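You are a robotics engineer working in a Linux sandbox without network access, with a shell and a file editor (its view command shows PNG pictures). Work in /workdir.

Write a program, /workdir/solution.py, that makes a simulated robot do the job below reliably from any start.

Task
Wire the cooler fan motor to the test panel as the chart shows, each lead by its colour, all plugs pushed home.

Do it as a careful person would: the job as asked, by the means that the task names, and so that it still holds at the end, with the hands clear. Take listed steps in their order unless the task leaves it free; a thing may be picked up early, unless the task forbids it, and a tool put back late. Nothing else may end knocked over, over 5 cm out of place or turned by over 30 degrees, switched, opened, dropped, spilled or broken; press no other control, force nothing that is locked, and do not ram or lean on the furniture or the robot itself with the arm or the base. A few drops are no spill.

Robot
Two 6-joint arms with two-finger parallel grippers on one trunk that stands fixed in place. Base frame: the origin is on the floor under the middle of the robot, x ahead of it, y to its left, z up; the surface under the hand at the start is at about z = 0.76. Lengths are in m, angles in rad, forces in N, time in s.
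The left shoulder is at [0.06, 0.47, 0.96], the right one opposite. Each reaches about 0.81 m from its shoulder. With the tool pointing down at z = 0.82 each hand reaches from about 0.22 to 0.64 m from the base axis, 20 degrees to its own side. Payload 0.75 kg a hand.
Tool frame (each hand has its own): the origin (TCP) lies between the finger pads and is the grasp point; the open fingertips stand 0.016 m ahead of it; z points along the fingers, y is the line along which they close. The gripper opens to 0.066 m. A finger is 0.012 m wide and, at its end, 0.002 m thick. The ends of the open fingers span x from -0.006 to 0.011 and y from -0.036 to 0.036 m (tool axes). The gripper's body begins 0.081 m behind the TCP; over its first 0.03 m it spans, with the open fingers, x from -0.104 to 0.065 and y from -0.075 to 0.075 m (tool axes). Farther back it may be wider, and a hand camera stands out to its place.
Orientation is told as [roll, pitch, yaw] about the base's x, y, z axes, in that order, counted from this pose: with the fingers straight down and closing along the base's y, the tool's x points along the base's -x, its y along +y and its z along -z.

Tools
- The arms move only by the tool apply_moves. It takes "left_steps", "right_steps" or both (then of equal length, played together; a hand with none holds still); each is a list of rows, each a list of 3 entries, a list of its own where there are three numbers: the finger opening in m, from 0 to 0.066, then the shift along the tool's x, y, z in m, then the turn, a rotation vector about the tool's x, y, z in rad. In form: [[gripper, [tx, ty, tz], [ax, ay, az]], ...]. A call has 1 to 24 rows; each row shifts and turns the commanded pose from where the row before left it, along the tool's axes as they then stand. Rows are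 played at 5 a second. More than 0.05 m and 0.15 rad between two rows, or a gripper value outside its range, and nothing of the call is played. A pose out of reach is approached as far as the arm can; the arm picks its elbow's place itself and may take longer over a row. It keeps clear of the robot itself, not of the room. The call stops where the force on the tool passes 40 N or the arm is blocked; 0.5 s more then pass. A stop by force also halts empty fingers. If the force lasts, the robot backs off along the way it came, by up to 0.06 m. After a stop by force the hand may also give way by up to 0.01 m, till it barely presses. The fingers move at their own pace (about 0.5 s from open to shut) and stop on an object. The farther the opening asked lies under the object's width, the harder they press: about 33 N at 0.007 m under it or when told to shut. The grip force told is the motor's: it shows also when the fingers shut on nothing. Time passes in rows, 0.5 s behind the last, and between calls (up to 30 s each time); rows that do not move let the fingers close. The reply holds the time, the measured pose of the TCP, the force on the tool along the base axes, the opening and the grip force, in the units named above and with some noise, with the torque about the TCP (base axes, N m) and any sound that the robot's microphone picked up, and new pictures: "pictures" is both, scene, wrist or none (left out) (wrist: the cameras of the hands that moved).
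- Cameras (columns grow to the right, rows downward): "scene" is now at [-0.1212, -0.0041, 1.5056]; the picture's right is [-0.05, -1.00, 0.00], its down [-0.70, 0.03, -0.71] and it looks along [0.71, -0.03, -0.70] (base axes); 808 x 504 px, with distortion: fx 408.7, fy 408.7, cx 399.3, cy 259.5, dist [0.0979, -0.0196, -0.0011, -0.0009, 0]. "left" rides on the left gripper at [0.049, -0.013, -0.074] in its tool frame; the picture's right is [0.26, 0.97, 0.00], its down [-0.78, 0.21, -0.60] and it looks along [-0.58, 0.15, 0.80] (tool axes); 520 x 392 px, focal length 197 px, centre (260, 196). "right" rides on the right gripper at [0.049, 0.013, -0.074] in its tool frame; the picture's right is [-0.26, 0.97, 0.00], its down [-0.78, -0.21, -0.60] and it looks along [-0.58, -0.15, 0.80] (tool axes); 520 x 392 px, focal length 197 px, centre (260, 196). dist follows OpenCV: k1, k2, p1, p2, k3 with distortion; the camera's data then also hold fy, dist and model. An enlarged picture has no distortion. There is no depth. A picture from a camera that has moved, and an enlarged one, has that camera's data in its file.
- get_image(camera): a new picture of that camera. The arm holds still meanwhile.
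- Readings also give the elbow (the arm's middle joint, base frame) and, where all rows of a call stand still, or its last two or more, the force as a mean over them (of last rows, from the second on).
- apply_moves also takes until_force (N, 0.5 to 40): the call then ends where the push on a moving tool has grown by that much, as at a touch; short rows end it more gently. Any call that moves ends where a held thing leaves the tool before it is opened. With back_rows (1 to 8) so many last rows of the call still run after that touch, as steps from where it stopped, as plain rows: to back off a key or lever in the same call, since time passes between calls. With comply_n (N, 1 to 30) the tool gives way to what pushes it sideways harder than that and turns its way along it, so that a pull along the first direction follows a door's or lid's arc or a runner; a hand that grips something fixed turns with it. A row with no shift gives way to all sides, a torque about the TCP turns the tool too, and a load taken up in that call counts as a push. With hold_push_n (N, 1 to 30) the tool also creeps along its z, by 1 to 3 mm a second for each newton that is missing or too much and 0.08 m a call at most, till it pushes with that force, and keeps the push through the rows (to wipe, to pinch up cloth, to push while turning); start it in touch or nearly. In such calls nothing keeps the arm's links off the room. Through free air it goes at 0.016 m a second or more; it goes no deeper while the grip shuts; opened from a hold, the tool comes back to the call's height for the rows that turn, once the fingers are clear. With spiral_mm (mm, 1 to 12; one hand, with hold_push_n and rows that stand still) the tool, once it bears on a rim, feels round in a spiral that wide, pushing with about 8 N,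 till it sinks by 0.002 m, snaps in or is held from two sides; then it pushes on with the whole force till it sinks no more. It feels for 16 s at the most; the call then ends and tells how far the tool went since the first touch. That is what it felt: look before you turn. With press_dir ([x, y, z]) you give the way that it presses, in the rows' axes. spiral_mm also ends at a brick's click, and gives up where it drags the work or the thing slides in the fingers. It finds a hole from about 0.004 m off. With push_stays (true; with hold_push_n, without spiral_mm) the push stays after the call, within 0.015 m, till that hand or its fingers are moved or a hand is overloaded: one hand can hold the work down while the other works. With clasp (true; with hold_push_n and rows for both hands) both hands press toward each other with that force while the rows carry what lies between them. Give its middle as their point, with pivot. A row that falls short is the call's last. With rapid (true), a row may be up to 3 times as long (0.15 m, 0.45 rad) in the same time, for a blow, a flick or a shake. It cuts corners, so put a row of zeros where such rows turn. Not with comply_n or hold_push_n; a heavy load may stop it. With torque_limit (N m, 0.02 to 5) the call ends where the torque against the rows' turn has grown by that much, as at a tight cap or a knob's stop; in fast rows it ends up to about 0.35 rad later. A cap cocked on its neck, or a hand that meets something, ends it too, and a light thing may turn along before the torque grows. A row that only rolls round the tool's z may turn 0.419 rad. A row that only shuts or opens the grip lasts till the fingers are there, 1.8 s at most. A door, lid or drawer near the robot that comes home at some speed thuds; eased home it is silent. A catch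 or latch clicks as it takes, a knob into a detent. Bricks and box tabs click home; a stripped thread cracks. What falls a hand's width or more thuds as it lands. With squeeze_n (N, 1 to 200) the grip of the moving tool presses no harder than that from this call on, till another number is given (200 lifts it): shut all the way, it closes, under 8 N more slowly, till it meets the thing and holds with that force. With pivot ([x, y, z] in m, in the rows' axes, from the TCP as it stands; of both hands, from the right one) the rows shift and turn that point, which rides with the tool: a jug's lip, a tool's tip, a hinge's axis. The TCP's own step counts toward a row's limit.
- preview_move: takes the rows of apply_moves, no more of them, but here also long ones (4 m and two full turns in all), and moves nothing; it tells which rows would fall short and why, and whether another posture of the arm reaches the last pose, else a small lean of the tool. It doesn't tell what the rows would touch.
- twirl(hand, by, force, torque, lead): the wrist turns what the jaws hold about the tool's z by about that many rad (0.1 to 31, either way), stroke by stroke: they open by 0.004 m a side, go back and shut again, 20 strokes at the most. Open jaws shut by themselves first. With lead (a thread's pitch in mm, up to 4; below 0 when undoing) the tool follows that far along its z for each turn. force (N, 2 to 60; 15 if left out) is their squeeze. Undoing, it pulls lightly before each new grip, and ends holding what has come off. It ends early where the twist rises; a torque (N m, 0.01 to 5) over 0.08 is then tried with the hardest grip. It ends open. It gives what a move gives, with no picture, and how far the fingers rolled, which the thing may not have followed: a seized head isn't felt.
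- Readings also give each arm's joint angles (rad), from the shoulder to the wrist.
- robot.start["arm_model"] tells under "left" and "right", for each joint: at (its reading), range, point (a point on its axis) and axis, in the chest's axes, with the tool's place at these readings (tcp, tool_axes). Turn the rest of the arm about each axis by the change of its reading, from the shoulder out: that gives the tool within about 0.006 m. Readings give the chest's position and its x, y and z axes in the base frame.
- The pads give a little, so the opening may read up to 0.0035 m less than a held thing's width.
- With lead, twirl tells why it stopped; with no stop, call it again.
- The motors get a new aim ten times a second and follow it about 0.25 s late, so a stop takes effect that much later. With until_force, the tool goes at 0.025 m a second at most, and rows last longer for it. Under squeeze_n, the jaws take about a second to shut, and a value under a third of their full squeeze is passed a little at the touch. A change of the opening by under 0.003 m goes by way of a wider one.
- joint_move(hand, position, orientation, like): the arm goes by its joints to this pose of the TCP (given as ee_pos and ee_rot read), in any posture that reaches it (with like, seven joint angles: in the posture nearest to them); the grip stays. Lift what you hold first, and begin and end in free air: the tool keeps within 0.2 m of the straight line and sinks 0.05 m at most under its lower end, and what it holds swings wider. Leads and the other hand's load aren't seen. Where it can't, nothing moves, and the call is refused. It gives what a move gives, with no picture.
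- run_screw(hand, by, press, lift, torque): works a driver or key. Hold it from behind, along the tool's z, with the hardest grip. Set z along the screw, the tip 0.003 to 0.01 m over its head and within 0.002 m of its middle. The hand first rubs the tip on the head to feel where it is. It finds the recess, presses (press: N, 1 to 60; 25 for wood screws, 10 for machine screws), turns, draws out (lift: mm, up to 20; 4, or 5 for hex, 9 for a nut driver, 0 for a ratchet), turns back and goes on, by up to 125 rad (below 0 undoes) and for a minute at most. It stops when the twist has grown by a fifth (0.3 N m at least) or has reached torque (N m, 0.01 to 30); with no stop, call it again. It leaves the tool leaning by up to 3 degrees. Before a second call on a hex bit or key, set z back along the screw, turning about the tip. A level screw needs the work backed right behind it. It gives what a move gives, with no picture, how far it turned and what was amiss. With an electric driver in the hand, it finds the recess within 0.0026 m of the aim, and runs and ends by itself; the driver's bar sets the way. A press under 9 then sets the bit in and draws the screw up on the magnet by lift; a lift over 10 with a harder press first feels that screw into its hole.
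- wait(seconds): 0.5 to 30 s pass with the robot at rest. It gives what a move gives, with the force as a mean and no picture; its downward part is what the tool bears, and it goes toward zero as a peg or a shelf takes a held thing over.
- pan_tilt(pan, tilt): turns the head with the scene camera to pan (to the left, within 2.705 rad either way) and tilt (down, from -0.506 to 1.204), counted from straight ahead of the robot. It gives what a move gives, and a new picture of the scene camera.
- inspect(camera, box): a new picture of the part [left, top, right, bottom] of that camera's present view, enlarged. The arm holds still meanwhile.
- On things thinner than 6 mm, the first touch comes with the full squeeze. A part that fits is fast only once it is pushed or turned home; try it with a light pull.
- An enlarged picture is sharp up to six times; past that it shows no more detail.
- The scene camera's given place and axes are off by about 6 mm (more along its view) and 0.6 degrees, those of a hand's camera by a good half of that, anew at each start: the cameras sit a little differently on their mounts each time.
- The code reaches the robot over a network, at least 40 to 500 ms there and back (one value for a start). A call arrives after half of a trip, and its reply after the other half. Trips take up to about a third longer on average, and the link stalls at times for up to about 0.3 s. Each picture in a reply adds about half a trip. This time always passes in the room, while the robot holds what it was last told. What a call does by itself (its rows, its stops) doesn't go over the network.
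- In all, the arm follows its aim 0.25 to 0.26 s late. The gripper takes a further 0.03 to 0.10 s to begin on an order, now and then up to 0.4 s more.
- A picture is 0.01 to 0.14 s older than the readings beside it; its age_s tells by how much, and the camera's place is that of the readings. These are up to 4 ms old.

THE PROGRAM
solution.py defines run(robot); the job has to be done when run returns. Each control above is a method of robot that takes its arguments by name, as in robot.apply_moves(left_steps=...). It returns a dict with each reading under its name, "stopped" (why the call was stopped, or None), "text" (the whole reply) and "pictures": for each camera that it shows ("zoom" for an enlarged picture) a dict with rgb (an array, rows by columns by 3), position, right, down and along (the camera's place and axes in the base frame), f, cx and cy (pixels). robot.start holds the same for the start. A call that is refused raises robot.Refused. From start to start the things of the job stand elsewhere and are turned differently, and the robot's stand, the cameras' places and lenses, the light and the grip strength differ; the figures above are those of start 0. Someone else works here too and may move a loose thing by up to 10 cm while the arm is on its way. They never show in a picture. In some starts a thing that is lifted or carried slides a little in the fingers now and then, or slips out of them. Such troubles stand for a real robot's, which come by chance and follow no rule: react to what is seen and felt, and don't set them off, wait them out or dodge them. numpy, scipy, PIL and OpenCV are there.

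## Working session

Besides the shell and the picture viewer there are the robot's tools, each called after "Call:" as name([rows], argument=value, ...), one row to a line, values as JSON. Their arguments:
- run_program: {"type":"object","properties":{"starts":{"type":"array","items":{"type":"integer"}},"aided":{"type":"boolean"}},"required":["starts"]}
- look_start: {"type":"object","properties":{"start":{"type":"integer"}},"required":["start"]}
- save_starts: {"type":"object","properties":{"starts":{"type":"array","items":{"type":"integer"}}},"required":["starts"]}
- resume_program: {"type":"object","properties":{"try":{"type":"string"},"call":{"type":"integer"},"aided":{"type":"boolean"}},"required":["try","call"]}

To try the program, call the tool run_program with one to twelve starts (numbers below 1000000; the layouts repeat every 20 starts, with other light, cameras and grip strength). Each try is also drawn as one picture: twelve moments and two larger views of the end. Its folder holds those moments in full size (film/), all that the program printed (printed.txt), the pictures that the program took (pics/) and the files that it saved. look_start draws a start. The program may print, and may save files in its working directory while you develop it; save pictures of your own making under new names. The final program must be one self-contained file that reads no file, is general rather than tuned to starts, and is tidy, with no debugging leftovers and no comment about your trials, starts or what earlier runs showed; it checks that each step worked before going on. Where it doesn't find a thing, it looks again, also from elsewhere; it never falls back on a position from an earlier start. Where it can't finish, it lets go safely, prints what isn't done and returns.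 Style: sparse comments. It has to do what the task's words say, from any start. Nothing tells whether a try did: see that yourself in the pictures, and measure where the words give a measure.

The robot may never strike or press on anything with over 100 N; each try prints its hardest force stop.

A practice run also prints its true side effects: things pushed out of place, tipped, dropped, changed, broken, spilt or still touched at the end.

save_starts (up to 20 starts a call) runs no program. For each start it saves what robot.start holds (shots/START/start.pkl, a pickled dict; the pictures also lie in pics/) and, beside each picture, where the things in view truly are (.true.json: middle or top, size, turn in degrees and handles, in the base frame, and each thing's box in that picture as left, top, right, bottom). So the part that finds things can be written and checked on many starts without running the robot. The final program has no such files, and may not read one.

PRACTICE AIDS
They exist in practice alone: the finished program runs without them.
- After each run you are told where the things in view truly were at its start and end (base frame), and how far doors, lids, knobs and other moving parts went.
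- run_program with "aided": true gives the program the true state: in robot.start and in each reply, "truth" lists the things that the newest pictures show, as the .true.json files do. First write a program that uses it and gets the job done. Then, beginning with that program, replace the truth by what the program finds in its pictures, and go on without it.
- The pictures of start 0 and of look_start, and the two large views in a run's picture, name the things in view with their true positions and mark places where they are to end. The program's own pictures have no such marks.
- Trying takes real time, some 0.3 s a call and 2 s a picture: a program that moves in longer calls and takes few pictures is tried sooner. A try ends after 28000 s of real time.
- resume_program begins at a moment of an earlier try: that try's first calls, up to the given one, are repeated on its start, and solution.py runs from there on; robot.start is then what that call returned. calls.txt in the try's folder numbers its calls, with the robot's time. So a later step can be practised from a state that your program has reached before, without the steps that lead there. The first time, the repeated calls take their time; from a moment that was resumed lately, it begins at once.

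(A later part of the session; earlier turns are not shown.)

```bash
cd /workdir; ls; ls dev runs; cat dev/lib0.py dev/kin.py dev/vis0.py
```

```text
dev
pics
runs
shots
solution.py
start0
tools_view.py
tools_view2.py
dev:
cal.pkl
e1.py
e2.py
e3.py
e4.py
kin.py
lib0.py
mont.py
t1.py
t2.py
t3.py
t4.py
t5.py
t6.py
t7.py
vis0.py

runs:
002_start0
003_start0
004_start0
005_start0
006_start0
006_start12
006_start7
import numpy as np, cv2, pickle, time
from scipy.spatial.transform import Rotation as Rot
np.set_printoptions(precision=4, suppress=True, linewidth=160)
R0 = np.diag([-1.0, 1.0, -1.0])
def rpy2R(r): return Rot.from_euler('xyz', r).as_matrix() @ R0
def R2rpy(R): return Rot.from_matrix(R @ R0).as_euler('xyz')
def toolR(yaw, tilt): return rpy2R([0, -tilt, yaw])
LOG=[]
class Bot:
    def __init__(s, robot):
        s.r=robot; s.last=robot.start; s.cmd={}; s.grip={}
        for h in ('left','right'):
            s.cmd[h]=s.pose(h); s.grip[h]=float(np.clip(s.last[h+'_gripper_width'],0,0.066))
        s.n=0
    def pose(s,h): return np.array(s.last[h+'_ee_pos']), rpy2R(s.last[h+'_ee_rot'])
    def call(s,name,**k):
        r=getattr(s.r,name)(**k); s.n+=1
        LOG.append((name,k,r))
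        if 'left_ee_pos' in r: s.last=r
        return r
    def rows(s,h,p,R,n=None,step=0.04,ang=0.12,grip=None):
        p0,R0_=s.cmd[h]
        rv=Rot.from_matrix(R0_.T@R).as_rotvec()
        if n is None: n=max(1,int(np.ceil(max(np.linalg.norm(p-p0)/step,np.linalg.norm(rv)/ang))))
        if grip is not None: s.grip[h]=grip
        out=[]; Rc=R0_
        for i in range(n):
            out.append([s.grip[h],(Rc.T@(p-p0)/n).tolist(),(rv/n).tolist()])
            Rc=Rc@Rot.from_rotvec(rv/n).as_matrix()
        s.cmd[h]=(np.array(p,float),R)
        return out
    def move(s,h,p,R,n=None,step=0.04,ang=0.12,grip=None,tag='',**k):
        rows=s.rows(h,np.array(p,float),R,n,step,ang,grip)
        while rows:
            kk=dict(k)
            if len(rows)>24: kk.pop('pictures',None)
            r=s.call('apply_moves',**{h+'_steps':rows[:24]},**kk); rows=rows[24:]
        s.rep(h,tag,r)
        return r
    def rep(s,h,tag,r):
        pm,Rm=s.pose(h); p,R=s.cmd[h]
        print(s.n,tag,h,'t',r['clock'],'cmd',p,'err mm',(pm-p)*1e3,'deg',np.degrees(Rot.from_matrix(Rm@R.T).as_rotvec()).round(1),'F',r[h+'_force'],'w',r[h+'_gripper_width'],r[h+'_gripper_force'],'STOP',r['stopped'])
def save():
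    pickle.dump(LOG,open('log.pkl','wb'))
def proj(z,P):
    v=np.array(P)-z['position']; return np.array([z['cx']+z['f']*(v@z['right'])/(v@z['along']),z['cy']+z['f']*(v@z['down'])/(v@z['along'])]).T
CAM={'left':np.array([0.049,-0.013,-0.074]),'right':np.array([0.049,0.013,-0.074])}
CAX={'left':np.array([[0.26,0.97,0],[-0.78,0.21,-0.60],[-0.58,0.15,0.80]]),'right':np.array([[-0.26,0.97,0],[-0.78,-0.21,-0.60],[-0.58,-0.15,0.80]])}
def camof(b,h):
    p,R=b.pose(h); a=CAX[h]@R.T
    return dict(position=p+R@CAM[h],right=a[0],down=a[1],along=a[2],f=197.4,cx=260,cy=196)
def zoomat(b,h,P,k):
    u,v=proj(camof(b,h),P); w,hh=260/k,196/k
    u=np.clip(u,w,520-w); v=np.clip(v,hh,392-hh)
    return b.call('inspect',camera=h,box=[int(u-w),int(v-hh),int(u+w),int(v+hh)])
import numpy as np
from scipy.spatial.transform import Rotation as Rot
J6=[0,1,3,4,5,6]
def axrot(a,t):
    K=np.array([[0,-a[2],a[1]],[a[2],0,-a[0]],[-a[1],a[0],0]])
    return np.eye(3)+np.sin(t)*K+(1-np.cos(t))*K@K
class Arm:
    def __init__(s,start,h):
        m=start['arm_model'][h]; c=np.array(start['chest position'])
        s.at=np.array(m['at'])[J6]; s.rng=np.array(m['range'])[J6]
        s.pt=np.array(m['point'])[J6]+c; a=np.array(m['axis'])[J6]; s.ax=a/np.linalg.norm(a,axis=1)[:,None]
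        s.tcp=np.array(m['tcp'])+c; s.R=Rot.from_matrix(np.array(m['tool_axes']).T).as_matrix()
    def fk(s,q,jac=False):
        R=np.eye(3); t=np.zeros(3); P=[];A=[]
        for i in range(6):
            P.append(R@s.pt[i]+t); A.append(R@s.ax[i])
            Ri=axrot(s.ax[i],q[i]-s.at[i]); t=R@(s.pt[i]-Ri@s.pt[i])+t; R=R@Ri
        p=R@s.tcp+t
        if not jac: return p,R@s.R
        A=np.array(A);P=np.array(P)
        return p,R@s.R,np.vstack([np.cross(A,p-P).T,A.T]),P
    def ik(s,p,R,q0,it=40):
        q=np.array(q0,float)
        for _ in range(it):
            pp,RR,J,_P=s.fk(q,True)
            e=np.r_[p-pp,Rot.from_matrix(R@RR.T).as_rotvec()]
            if np.abs(e).max()<1e-6: break
            dq=J.T@np.linalg.solve(J@J.T+1e-5*np.eye(6),e)
            q+=dq*min(1,0.4/np.abs(dq).max())
        return q,np.abs(e).max()
import numpy as np, cv2
from scipy.spatial.transform import Rotation as Rot
from scipy.optimize import least_squares
UP=np.array([0,0,1.0])
def rotv(v): return Rot.from_rotvec(v).as_matrix()
class Cam:
    def __init__(s,p):
        s.C=np.array(p['position'],float); s.A=Rot.from_matrix(np.array([p['right'],p['down'],p['along']])).as_matrix()
        s.f,s.c=p['f'],np.array([p['cx'],p['cy']]); s.rgb=p['rgb']; s.img=p['rgb'].astype(np.float32)
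    def moved(s,x,about=None):
        o=object.__new__(Cam); o.__dict__.update(s.__dict__); R=rotv(x[3:6]); a=s.C if about is None else about
        o.C=R@(s.C-a)+a+x[:3]; o.A=s.A@R.T; return o
    def px(s,P):
        v=(np.asarray(P)-s.C)@s.A.T; return s.c+s.f*v[...,:2]/np.maximum(v[...,2:],1e-4)
    def ray(s,uv):
        uv=np.asarray(uv,float); return np.concatenate([(uv-s.c)/s.f,np.ones(uv.shape[:-1]+(1,))],-1)@s.A
    def onz(s,uv,z):
        d=s.ray(uv); return s.C+d*((z-s.C[2])/d[...,2:])
def sample(img,uv):
    uv=np.asarray(uv,np.float32); sh=uv.shape[:-1]; m=uv.reshape(-1,sh[-1],2)
    o=cv2.remap(img,m[...,0],m[...,1],cv2.INTER_LINEAR,borderMode=cv2.BORDER_REPLICATE)
    return o.reshape(sh+img.shape[2:])
def blobs(cam):
    g=cv2.GaussianBlur(cam.img.mean(2),(0,0),0.6); out=[]
    bg=cv2.morphologyEx(g,cv2.MORPH_CLOSE,np.ones((41,41),np.uint8))
    for t in (0.55,0.7,0.82):
        cs,_=cv2.findContours(((g<t*bg)&(bg>90)).astype(np.uint8),cv2.RETR_CCOMP,cv2.CHAIN_APPROX_NONE)
        for c in cs:
            if len(c)<10 or len(c)>300 or cv2.contourArea(c,True)>0: continue
            (u,v),(a,b),an=cv2.fitEllipse(c); ar=cv2.contourArea(c)
            if ar<8 or min(a,b)<1 or abs(ar/(np.pi*a*b/4)-1)>0.08 or cv2.contourArea(cv2.convexHull(c))>1.12*ar+2: continue
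            if all(np.hypot(u-o[0],v-o[1])>3 for o in out): out.append((u,v,max(a,b)+1,min(a,b)+1))
    return np.array(out).reshape(-1,4)
```

View /workdir/pics/a.png

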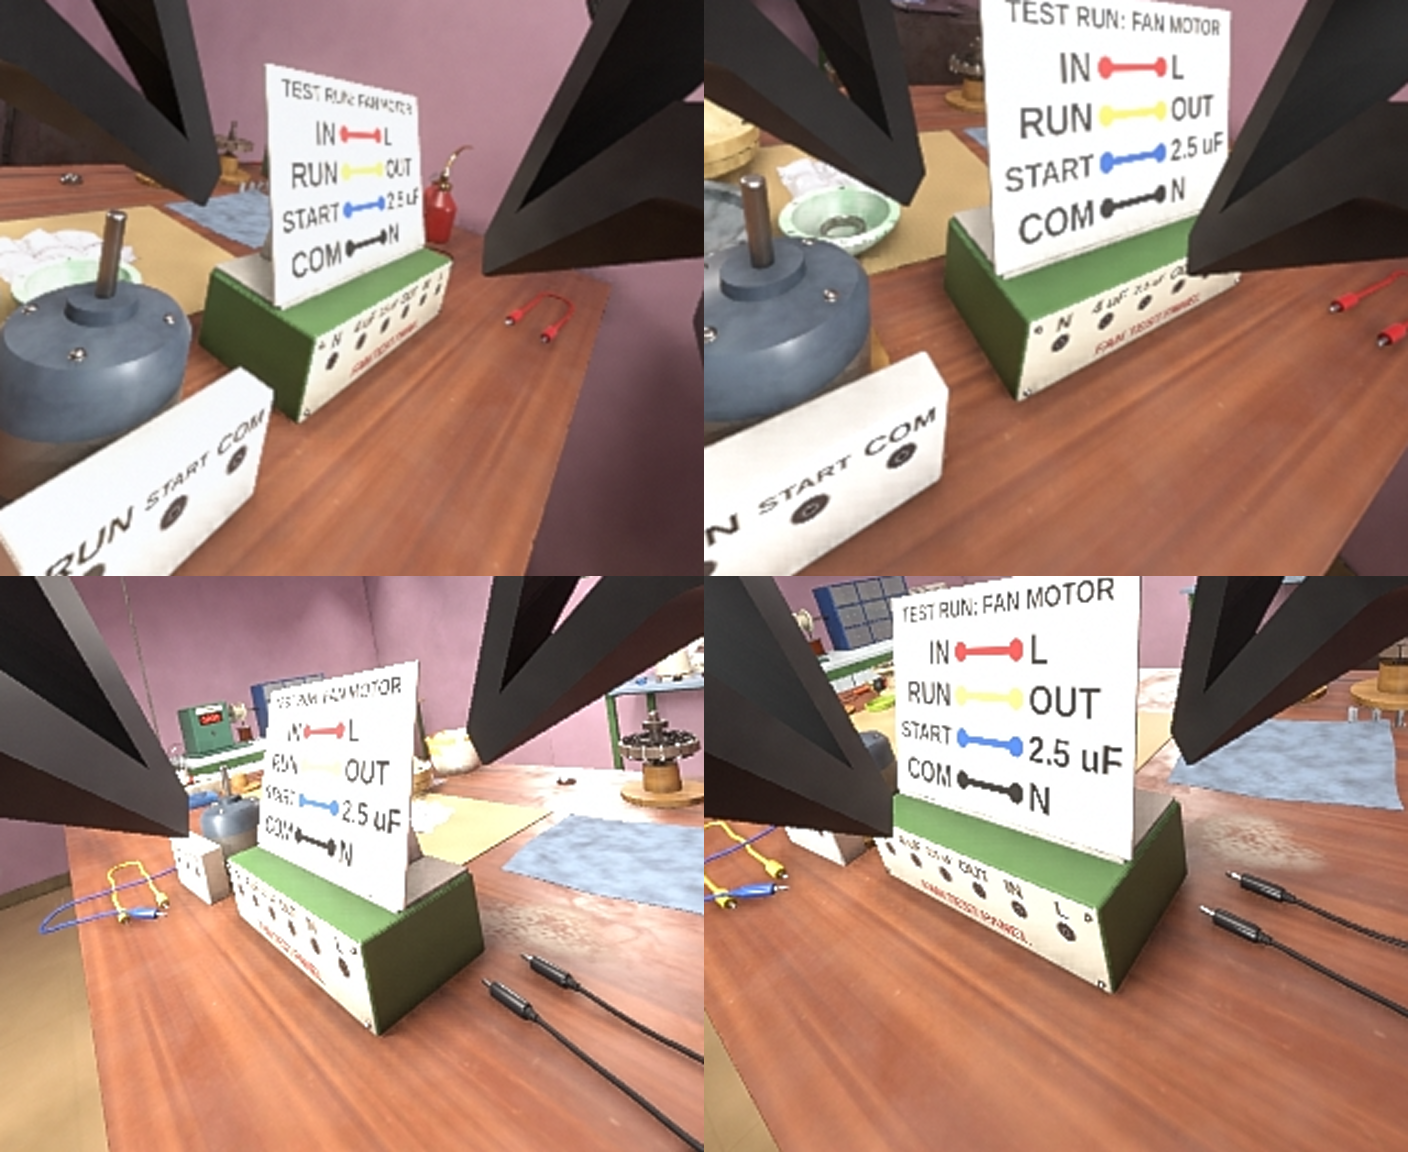

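View /workdir/start0/pics/000_scene.png

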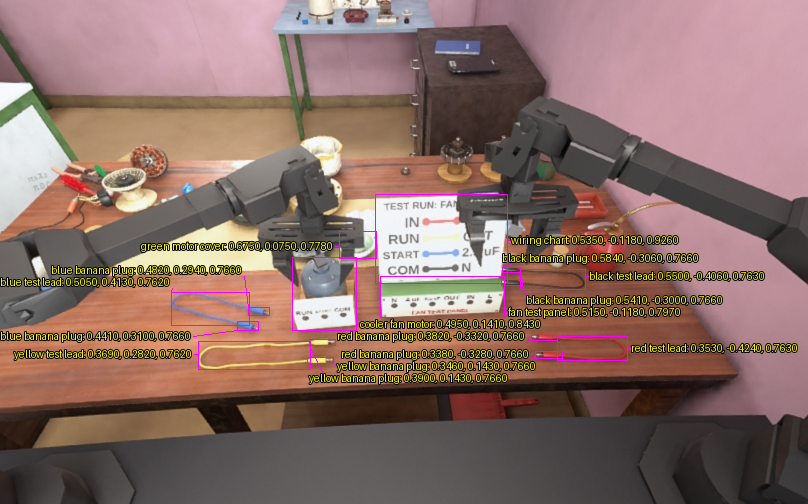

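```bash
cd /workdir; cat dev/e4.py; cat dev/mont.py; ls runs/006_start7 runs/006_start7/pics | head -120; cat runs/006_start7/calls.txt | cut -c1-200 | head -70
```

```text
def run(robot):
    try: main(robot)
    finally: save()
def frame(a,dep):
    yaw=np.radians(a['yaw']+90); d=np.array([np.cos(yaw),np.sin(yaw),0]); e=np.array([-d[1],d[0],0])
    o=np.array(a['centre'])-dep*d; o[2]=0.8
    return o,d,e,yaw
def both(b,tl,tr,**k):
    n=1
    for h,t in(('left',tl),('right',tr)):
        p0,R0_=b.cmd[h]; n=max(n,int(np.ceil(max(np.linalg.norm(t[0]-p0)/0.045,Rot.from_matrix(R0_.T@t[1]).magnitude()/0.14))))
    b.call('apply_moves',left_steps=b.rows('left',tl[0],tl[1],n=n),right_steps=b.rows('right',tr[0],tr[1],n=n),**k)
def main(robot):
    b=Bot(robot)
    T={}
    for a in robot.start['truth']: T.setdefault(a['name'],[]).append(a)
    pickle.dump(robot.start,open('start.pkl','wb'))
    F={'left':frame(T['cooler fan motor'][0],0.065),'right':frame(T['fan test panel'][0],0.0625)}
    park={'left':(np.array([0.3,0.42,1.08]),toolR(0,0)),'right':(np.array([0.3,-0.42,1.08]),toolR(0,0))}
    both(b,(b.cmd['left'][0]*[0.8,1,0]+[0,0,1.1],toolR(0,0)),(b.cmd['right'][0]*[0.8,1,0]+[0,0,1.1],toolR(0,0)))
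    both(b,park['left'],park['right'])
    b.call('pan_tilt',pan=0.0,tilt=0.9)
    o,d,e,yaw=F['right']
    for h,sg in(('left',1),('right',-1)):
        for az,el,dist,lat in ((65,30,0.42,0.05),(50,45,0.33,0.08),(45,30,0.27,0.08),(15,45,0.24,0.09),(0,50,0.21,0.05),(25,58,0.27,0.06)):
            az=-sg*np.radians(az); el=np.radians(el)
            v=np.cos(el)*(np.cos(az)*d+np.sin(az)*e)-np.sin(el)*np.array([0,0,1])
            Ro=toolR(yaw+az,np.pi/2-el-np.radians(12))
            b.move(h,o+sg*lat*e-dist*v-Ro@CAM[h],Ro,step=0.048,ang=0.14,tag='cal',pictures='wrist')
        th=np.radians(20)
        pl=min(T[('blue' if h=='left' else 'black')+' banana plug'],key=lambda a:a['centre'][0])
        c=np.array(pl['centre']); py=np.radians(pl['yaw']-90*sg)
        R=toolR(py,th); pd=np.array([np.cos(py),np.sin(py),0]); g=c-0.006*pd
        b.move(h,g+[0,0,0.2],R,grip=0.03,step=0.048,ang=0.14,tag='above')
        b.move(h,g+[0,0,0.05],R,step=0.048,tag='above',pictures='wrist')
        zoomat(b,h,c,2.2)
        r=b.move(h,g+[0,0,-0.01],R,step=0.01,tag='down',until_force=6,pictures='wrist')
        r=b.call('apply_moves',**{h+'_steps':[[0.03,[0,0,0],[0,0,0]]]}); b.rep(h,'still',r)
        b.cmd[h]=b.pose(h)
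        r=b.call('apply_moves',**{h+'_steps':[[0.0,[0,0,0],[0,0,0]]]}); b.rep(h,'shut',r); b.grip[h]=0.0
        r=b.move(h,g+[0,0,0.12],R,tag='lift')
        b.call('inspect',camera=h,box=[195,110,325,208])
        oo,dd,ee,yy=F[h]; R=toolR(yy,th); s=oo+(0 if h=='left' else 0.021)*ee
        b.move(h,s-0.08*dd+[0,0,0.11],R,tag='survey',pictures='wrist')
        b.move(h,s-0.055*dd+[0,0,0.012],R,tag='front',pictures='wrist')
        b.move(h,s-0.044*dd+[0,0,0.012],R,tag='front')
        b.call('inspect',camera=h,box=[180,115,340,235])
        b.move(h,s-0.09*dd+[0,0,-0.02],R,tag='lay')
        b.move(h,s-0.09*dd+[0,0,-0.02],R,n=1,grip=0.066,tag='open')
        b.move(h,s-0.12*dd+[0,0,0.25],R,step=0.048,tag='up')
        b.move(h,*park[h],step=0.048,ang=0.14,tag='park')
    b.call('get_image',camera='scene')
    for box in ([150,190,390,340],[300,190,540,340],[450,190,690,340]): b.call('inspect',camera='scene',box=box)
import sys,cv2,numpy as np,os
out=sys.argv[1]; cols=int(sys.argv[2]); W=int(sys.argv[3]); fs=sys.argv[4:]
ims=[]
for f in fs:
    im=cv2.imread(f); h,w=im.shape[:2]; H=int(W*0.755)
    k=min(W/w,H/h); im=cv2.resize(im,(int(w*k),int(h*k)),interpolation=cv2.INTER_AREA if k<1 else cv2.INTER_CUBIC)
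    c=np.zeros((H,W,3),np.uint8); c[:im.shape[0],:im.shape[1]]=im
    cv2.putText(c,os.path.basename(f)[:-4],(4,14),0,0.5,(0,255,0),1); ims.append(c)
while len(ims)%cols: ims.append(ims[0]*0)
cv2.imwrite(out,np.vstack([np.hstack(ims[i:i+cols]) for i in range(0,len(ims),cols)]))
runs/006_start7:
calls.txt
film
film.png
log.pkl
pics
printed.txt
solution.py
start.pkl

runs/006_start7/pics:
000_left.json
000_left.png
000_right.json
000_right.png
000_scene.json
000_scene.png
003_scene.json
003_scene.png
004_left.json
004_left.png
005_left.json
005_left.png
006_left.json
006_left.png
008_left.json
008_left.png
009_left.json
009_left.png
010_left.json
010_left.png
013_left.json
013_left.png
015_zoom.json
015_zoom.png
016_left.json
016_left.png
021_zoom.json
021_zoom.png
022_left.json
022_left.png
024_left.json
024_left.png
026_zoom.json
026_zoom.png
032_right.json
032_right.png
034_right.json
034_right.png
035_right.json
035_right.png
036_right.json
036_right.png
038_right.json
038_right.png
039_right.json
039_right.png
042_right.json
042_right.png
043_zoom.json
043_zoom.png
044_right.json
044_right.png
049_zoom.json
049_zoom.png
050_right.json
050_right.png
052_right.json
052_right.png
054_zoom.json
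054_zoom.png
060_scene.json
060_scene.png
061_zoom.json
061_zoom.png
062_zoom.json
062_zoom.png
063_zoom.json
063_zoom.png
1 1.4 s apply_moves
2 3.9 s apply_moves
3 5.5 s pan_tilt
4 8.5 s apply_moves
5 10.2 s apply_moves
6 11.8 s apply_moves
7 14.0 s apply_moves
8 15.6 s apply_moves
9 17.6 s apply_moves
10 21.4 s apply_moves
11 23.2 s apply_moves
12 23.8 s inspect
13 27.0 s apply_moves
14 28.3 s apply_moves
15 29.7 s apply_moves
16 31.2 s apply_moves
17 31.6 s inspect
18 36.0 s apply_moves
19 37.8 s apply_moves
20 39.1 s apply_moves
21 39.5 s inspect
22 41.2 s apply_moves
23 42.7 s apply_moves
24 44.9 s apply_moves
25 46.8 s apply_moves
26 50.1 s apply_moves
27 52.0 s apply_moves
28 53.9 s apply_moves
29 56.2 s apply_moves
30 57.9 s apply_moves
31 59.9 s apply_moves
32 62.0 s apply_moves
33 63.8 s apply_moves
34 64.4 s inspect
35 67.7 s apply_moves
36 69.1 s apply_moves
37 70.4 s apply_moves
38 72.0 s apply_moves
39 72.4 s inspect
40 75.4 s apply_moves
41 77.0 s apply_moves
42 78.3 s apply_moves
43 78.8 s inspect
44 80.3 s apply_moves
45 81.8 s apply_moves
46 84.1 s apply_moves
47 86.7 s apply_moves
48 87.1 s get_image
49 87.8 s inspect
50 88.4 s inspect
51 89.1 s inspect
```

```bash
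cd /workdir; cat dev/t7.py; echo ------; cat dev/t6.py; echo -----; cat dev/t5.py; python3 - <<'E'
import pickle,json
s=pickle.load(open('shots/0/start.pkl','rb'))
print(s.keys()); print(s['arm_model']); print({k:{kk:(vv if kk!='rgb' else vv.shape) for kk,vv in v.items()} for k,v in s['pictures'].items()})
E
```

```text
import sys,pickle,json; sys.path.insert(0,'dev')
from vis0 import *
L=pickle.load(open('runs/006_start0/log.pkl','rb'))
ims=[]
for i in (3,4,25,26):
    p=list(L[i][2]['pictures'].values())[0]; im=cv2.rotate(p['rgb'][:,:,::-1].copy(),cv2.ROTATE_180)
    ims.append(cv2.resize(im[130:392,100:420],None,fx=2.2,fy=2.2,interpolation=cv2.INTER_CUBIC))
cv2.imwrite('pics/a.png',np.vstack([np.hstack(ims[:2]),np.hstack(ims[2:])]))
------
import sys,pickle,json; sys.path.insert(0,'dev')
from vis0 import *; from lib0 import rpy2R; from kin import *
np.set_printoptions(precision=1,suppress=True,linewidth=170)
for run,st in (('004_start0',0),('006_start0',0),('006_start7',7)):
    L=pickle.load(open(f'runs/{run}/log.pkl','rb')); s0=pickle.load(open(f'shots/{st}/start.pkl','rb'))
    for h in('left','right'):
        A=Arm(s0,h); p=np.array(s0[h+'_ee_pos']); R=rpy2R(s0[h+'_ee_rot']); qp=np.array(s0[h+'_joint angles'])[J6]; E=[];V=[]
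        for n,k,r in L:
            if n!='apply_moves' or h+'_steps' not in k: continue
            for g,t,a in k[h+'_steps']: p=p+R@t; R=R@rotv(a)
            if r['stopped']: break
            q=np.array(r[h+'_joint angles'])[J6]; qc,_=A.ik(p,R,q)
            if p[2]>0.79: E.append((qc-q)*1e3); V.append((q-qp)*1e3)
            qp=q
        E=np.array(E);V=np.array(V)
        if len(E)<6: continue
        print(run,h,len(E))
        for j in range(6):
            print('  j',j+1,'+',np.sort(E[V[:,j]>3,j])[::max(1,len(E)//18)],'-',np.sort(E[V[:,j]<-3,j])[::max(1,len(E)//18)])
-----
import sys,pickle,json; sys.path.insert(0,'dev')
from vis0 import *; from lib0 import rpy2R; from kin import *
np.set_printoptions(precision=1,suppress=True,linewidth=170)
D=pickle.load(open('dev/cal.pkl','rb'))
for st in (0,7,12):
    s0=pickle.load(open(f'shots/{st}/start.pkl','rb')); A={h:Arm(s0,h) for h in('left','right')}
    V=[d for d in D if d[0]==st and len(d[3])>=4]
    def model(x,v):
        _,h,r,idx,uv,S=v; k=0 if h=='left' else 12
        q=np.array(r[h+'_joint angles'])[J6]; p0,R0=A[h].fk(q); p1,R1=A[h].fk(q+x[k:k+6])
        cam=Cam(r['pictures'][h]); Cl=R0.T@(cam.C-p0)+x[k+6:k+9]; Al=cam.A@R0@rotv(x[k+9:k+12]).T
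        cam.C=p1+R1@Cl; cam.A=Al@R1.T
        S=S.copy()
        for sl,b in((slice(0,6),x[24:27]),(slice(6,9),x[27:30])):
            c=S[sl].mean(0); S[sl]=(S[sl]-c)@rotv([0,0,b[2]]).T+c+[b[0],b[1],0]
        return (cam.px(S[idx])-uv)
    sig=np.r_[[0.015]*3,[0.035]*3,[0.002]*3,[0.005]*3]; sig=np.r_[sig,sig,[0.001,0.001,0.005]*2]
    f=lambda x:np.r_[np.concatenate([model(x,v).ravel() for v in V])/0.5,x/sig]
    x=least_squares(f,np.zeros(30),x_scale=sig).x
    print(st,'L',np.degrees(x[:6]),x[6:9]*1e3,np.degrees(x[9:12]),'R',np.degrees(x[12:18]),x[18:21]*1e3,np.degrees(x[21:24]),x[24:]*1e3)
    print([ (v[1][0],model(x,v).mean(0).round(1).tolist(),model(x,v).std(0).max().round(1)) for v in V])
dict_keys(['stopped', 'text', 'clock', 'left_ee_pos', 'left_ee_rot', 'left_force', 'left_moment', 'left_gripper_width', 'left_gripper_force', 'left_joint angles', 'left_elbow', 'right_ee_pos', 'right_ee_rot', 'right_force', 'right_moment', 'right_gripper_width', 'right_gripper_force', 'right_joint angles', 'right_elbow', 'chest position', 'chest axes', 'head pan, tilt', 'pictures', 'arm_model'])
{'left': {'at': [0.92328, 0.3646, 0.00017, 1.19415, 0.0007, 1.59907, 0.91857], 'range': [[-3.05433, 3.05433], [-1.81514, 1.22173], [0.0, 0.0], [0.03491, 3.10669], [-3.05433, 3.05433], [-1.8326, 2.19911], [-3.05433, 3.05433]], 'point': [[0.06, 0.47, -0.048], [0.06, 0.47, 0.0], [0.06, 0.47, 0.0], [0.1581, 0.3403, 0.259], [0.2787, 0.1808, 0.2614], [0.339, 0.101, 0.2626], [0.3379, 0.1023, 0.1579]], 'axis': [[0.0, 0.0, -1.0], [0.7976, 0.6032, 0.0], [0.0, 0.0, 0.0], [0.7976, 0.6032, 0.0], [-0.6031, 0.7976, -0.012], [0.7976, 0.6032, -0.0007], [0.0104, -0.0126, 0.9999]], 'slides': [False, False, False, False, False, False, False], 'tcp': [0.337, 0.1035, 0.0629], 'tool_axes': [[-0.9999, 0.0039,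 0.0096], [0.004, 0.9999, 0.0126], [-0.0096, 0.0126, -0.9999]]}, 'right': {'at': [0.87458, 0.10367, 0.0, 1.33971, -0.00122, 1.71322, 0.86987], 'range': [[-3.05433, 3.05433], [-1.81514, 1.22173], [0.0, 0.0], [0.03491, 3.10669], [-3.05433, 3.05433], [-1.8326, 2.19911], [-3.05433, 3.05433]], 'point': [[0.06, -0.47, -0.048], [0.06, -0.47, 0.0], [0.06, -0.47, 0.0], [0.1179, -0.4008, 0.2922], [0.2451, -0.2485, 0.3177], [0.3087, -0.1724, 0.3304], [0.3078, -0.1737, 0.2257]], 'axis': [[0.0, 0.0, 1.0], [-0.7673, 0.6413, 0.0], [0.0, 0.0, 0.0], [-0.7673, 0.6413, 0.0], [0.6361, 0.761, 0.1272], [-0.7672, 0.6415, -0.0013], [-0.0085, -0.0122, -0.9999]], 'slides': [False, False, False, False, False, False, False], 'tcp': [0.3071, -0.1749, 0.1307], 'tool_axes': [[-1.0, -0.0037, 0.0077], [-0.0038, 0.9999, -0.0121], [-0.0077, -0.0122, -0.9999]]}}
{'scene': {'position': array([-0.1212, -0.0041,  1.5056]), 'right': array([-0.046 , -0.9989,  0.    ]), 'down': array([-0.7001,  0.0322, -0.7134]), 'along': array([ 0.7126, -0.0328, -0.7008]), 'f': 408.7, 'cx': 399.3, 'cy': 259.5, 'fy': 408.7, 'dist': array([ 0.0979, -0.0196, -0.0011, -0.0009,  0.    ]), 'model': 'radial', 'age_s': 0.117, 'rgb': (504, 808, 3)}, 'right': {'position': array([ 0.2589, -0.1606,  1.1651]), 'right': array([ 0.2517,  0.9677, -0.0138]), 'down': array([ 0.7808, -0.1946,  0.5936]), 'along': array([ 0.5718, -0.1602, -0.8046]), 'f': 197.4, 'cx': 260.0, 'cy': 196.0, 'age_s': 0.116, 'rgb': (392, 520, 3)}, 'left': {'position': array([0.2894, 0.0908, 1.0964]), 'right': array([-0.2528,  0.9674,  0.0141]), 'down': array([0.7818, 0.1957, 0.5919]), 'along': array([ 0.5699,  0.1607, -0.8058]), 'f': 197.4, 'cx': 260.0, 'cy': 196.0, 'age_s': 0.109, 'rgb': (392, 520, 3)}}
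```

```bash
cd /workdir; P=runs/006_start7/pics; python3 dev/mont.py pics/a.png 4 480 $P/013_left.png $P/015_zoom.png $P/016_left.png $P/021_zoom.png $P/022_left.png $P/024_left.png $P/026_zoom.png $P/042_right.png $P/043_zoom.png $P/049_zoom.png $P/052_right.png $P/054_zoom.png; python3 dev/mont.py pics/b.png 2 900 $P/003_scene.png $P/061_zoom.png $P/062_zoom.png $P/063_zoom.png
```

```text
(no output)
```

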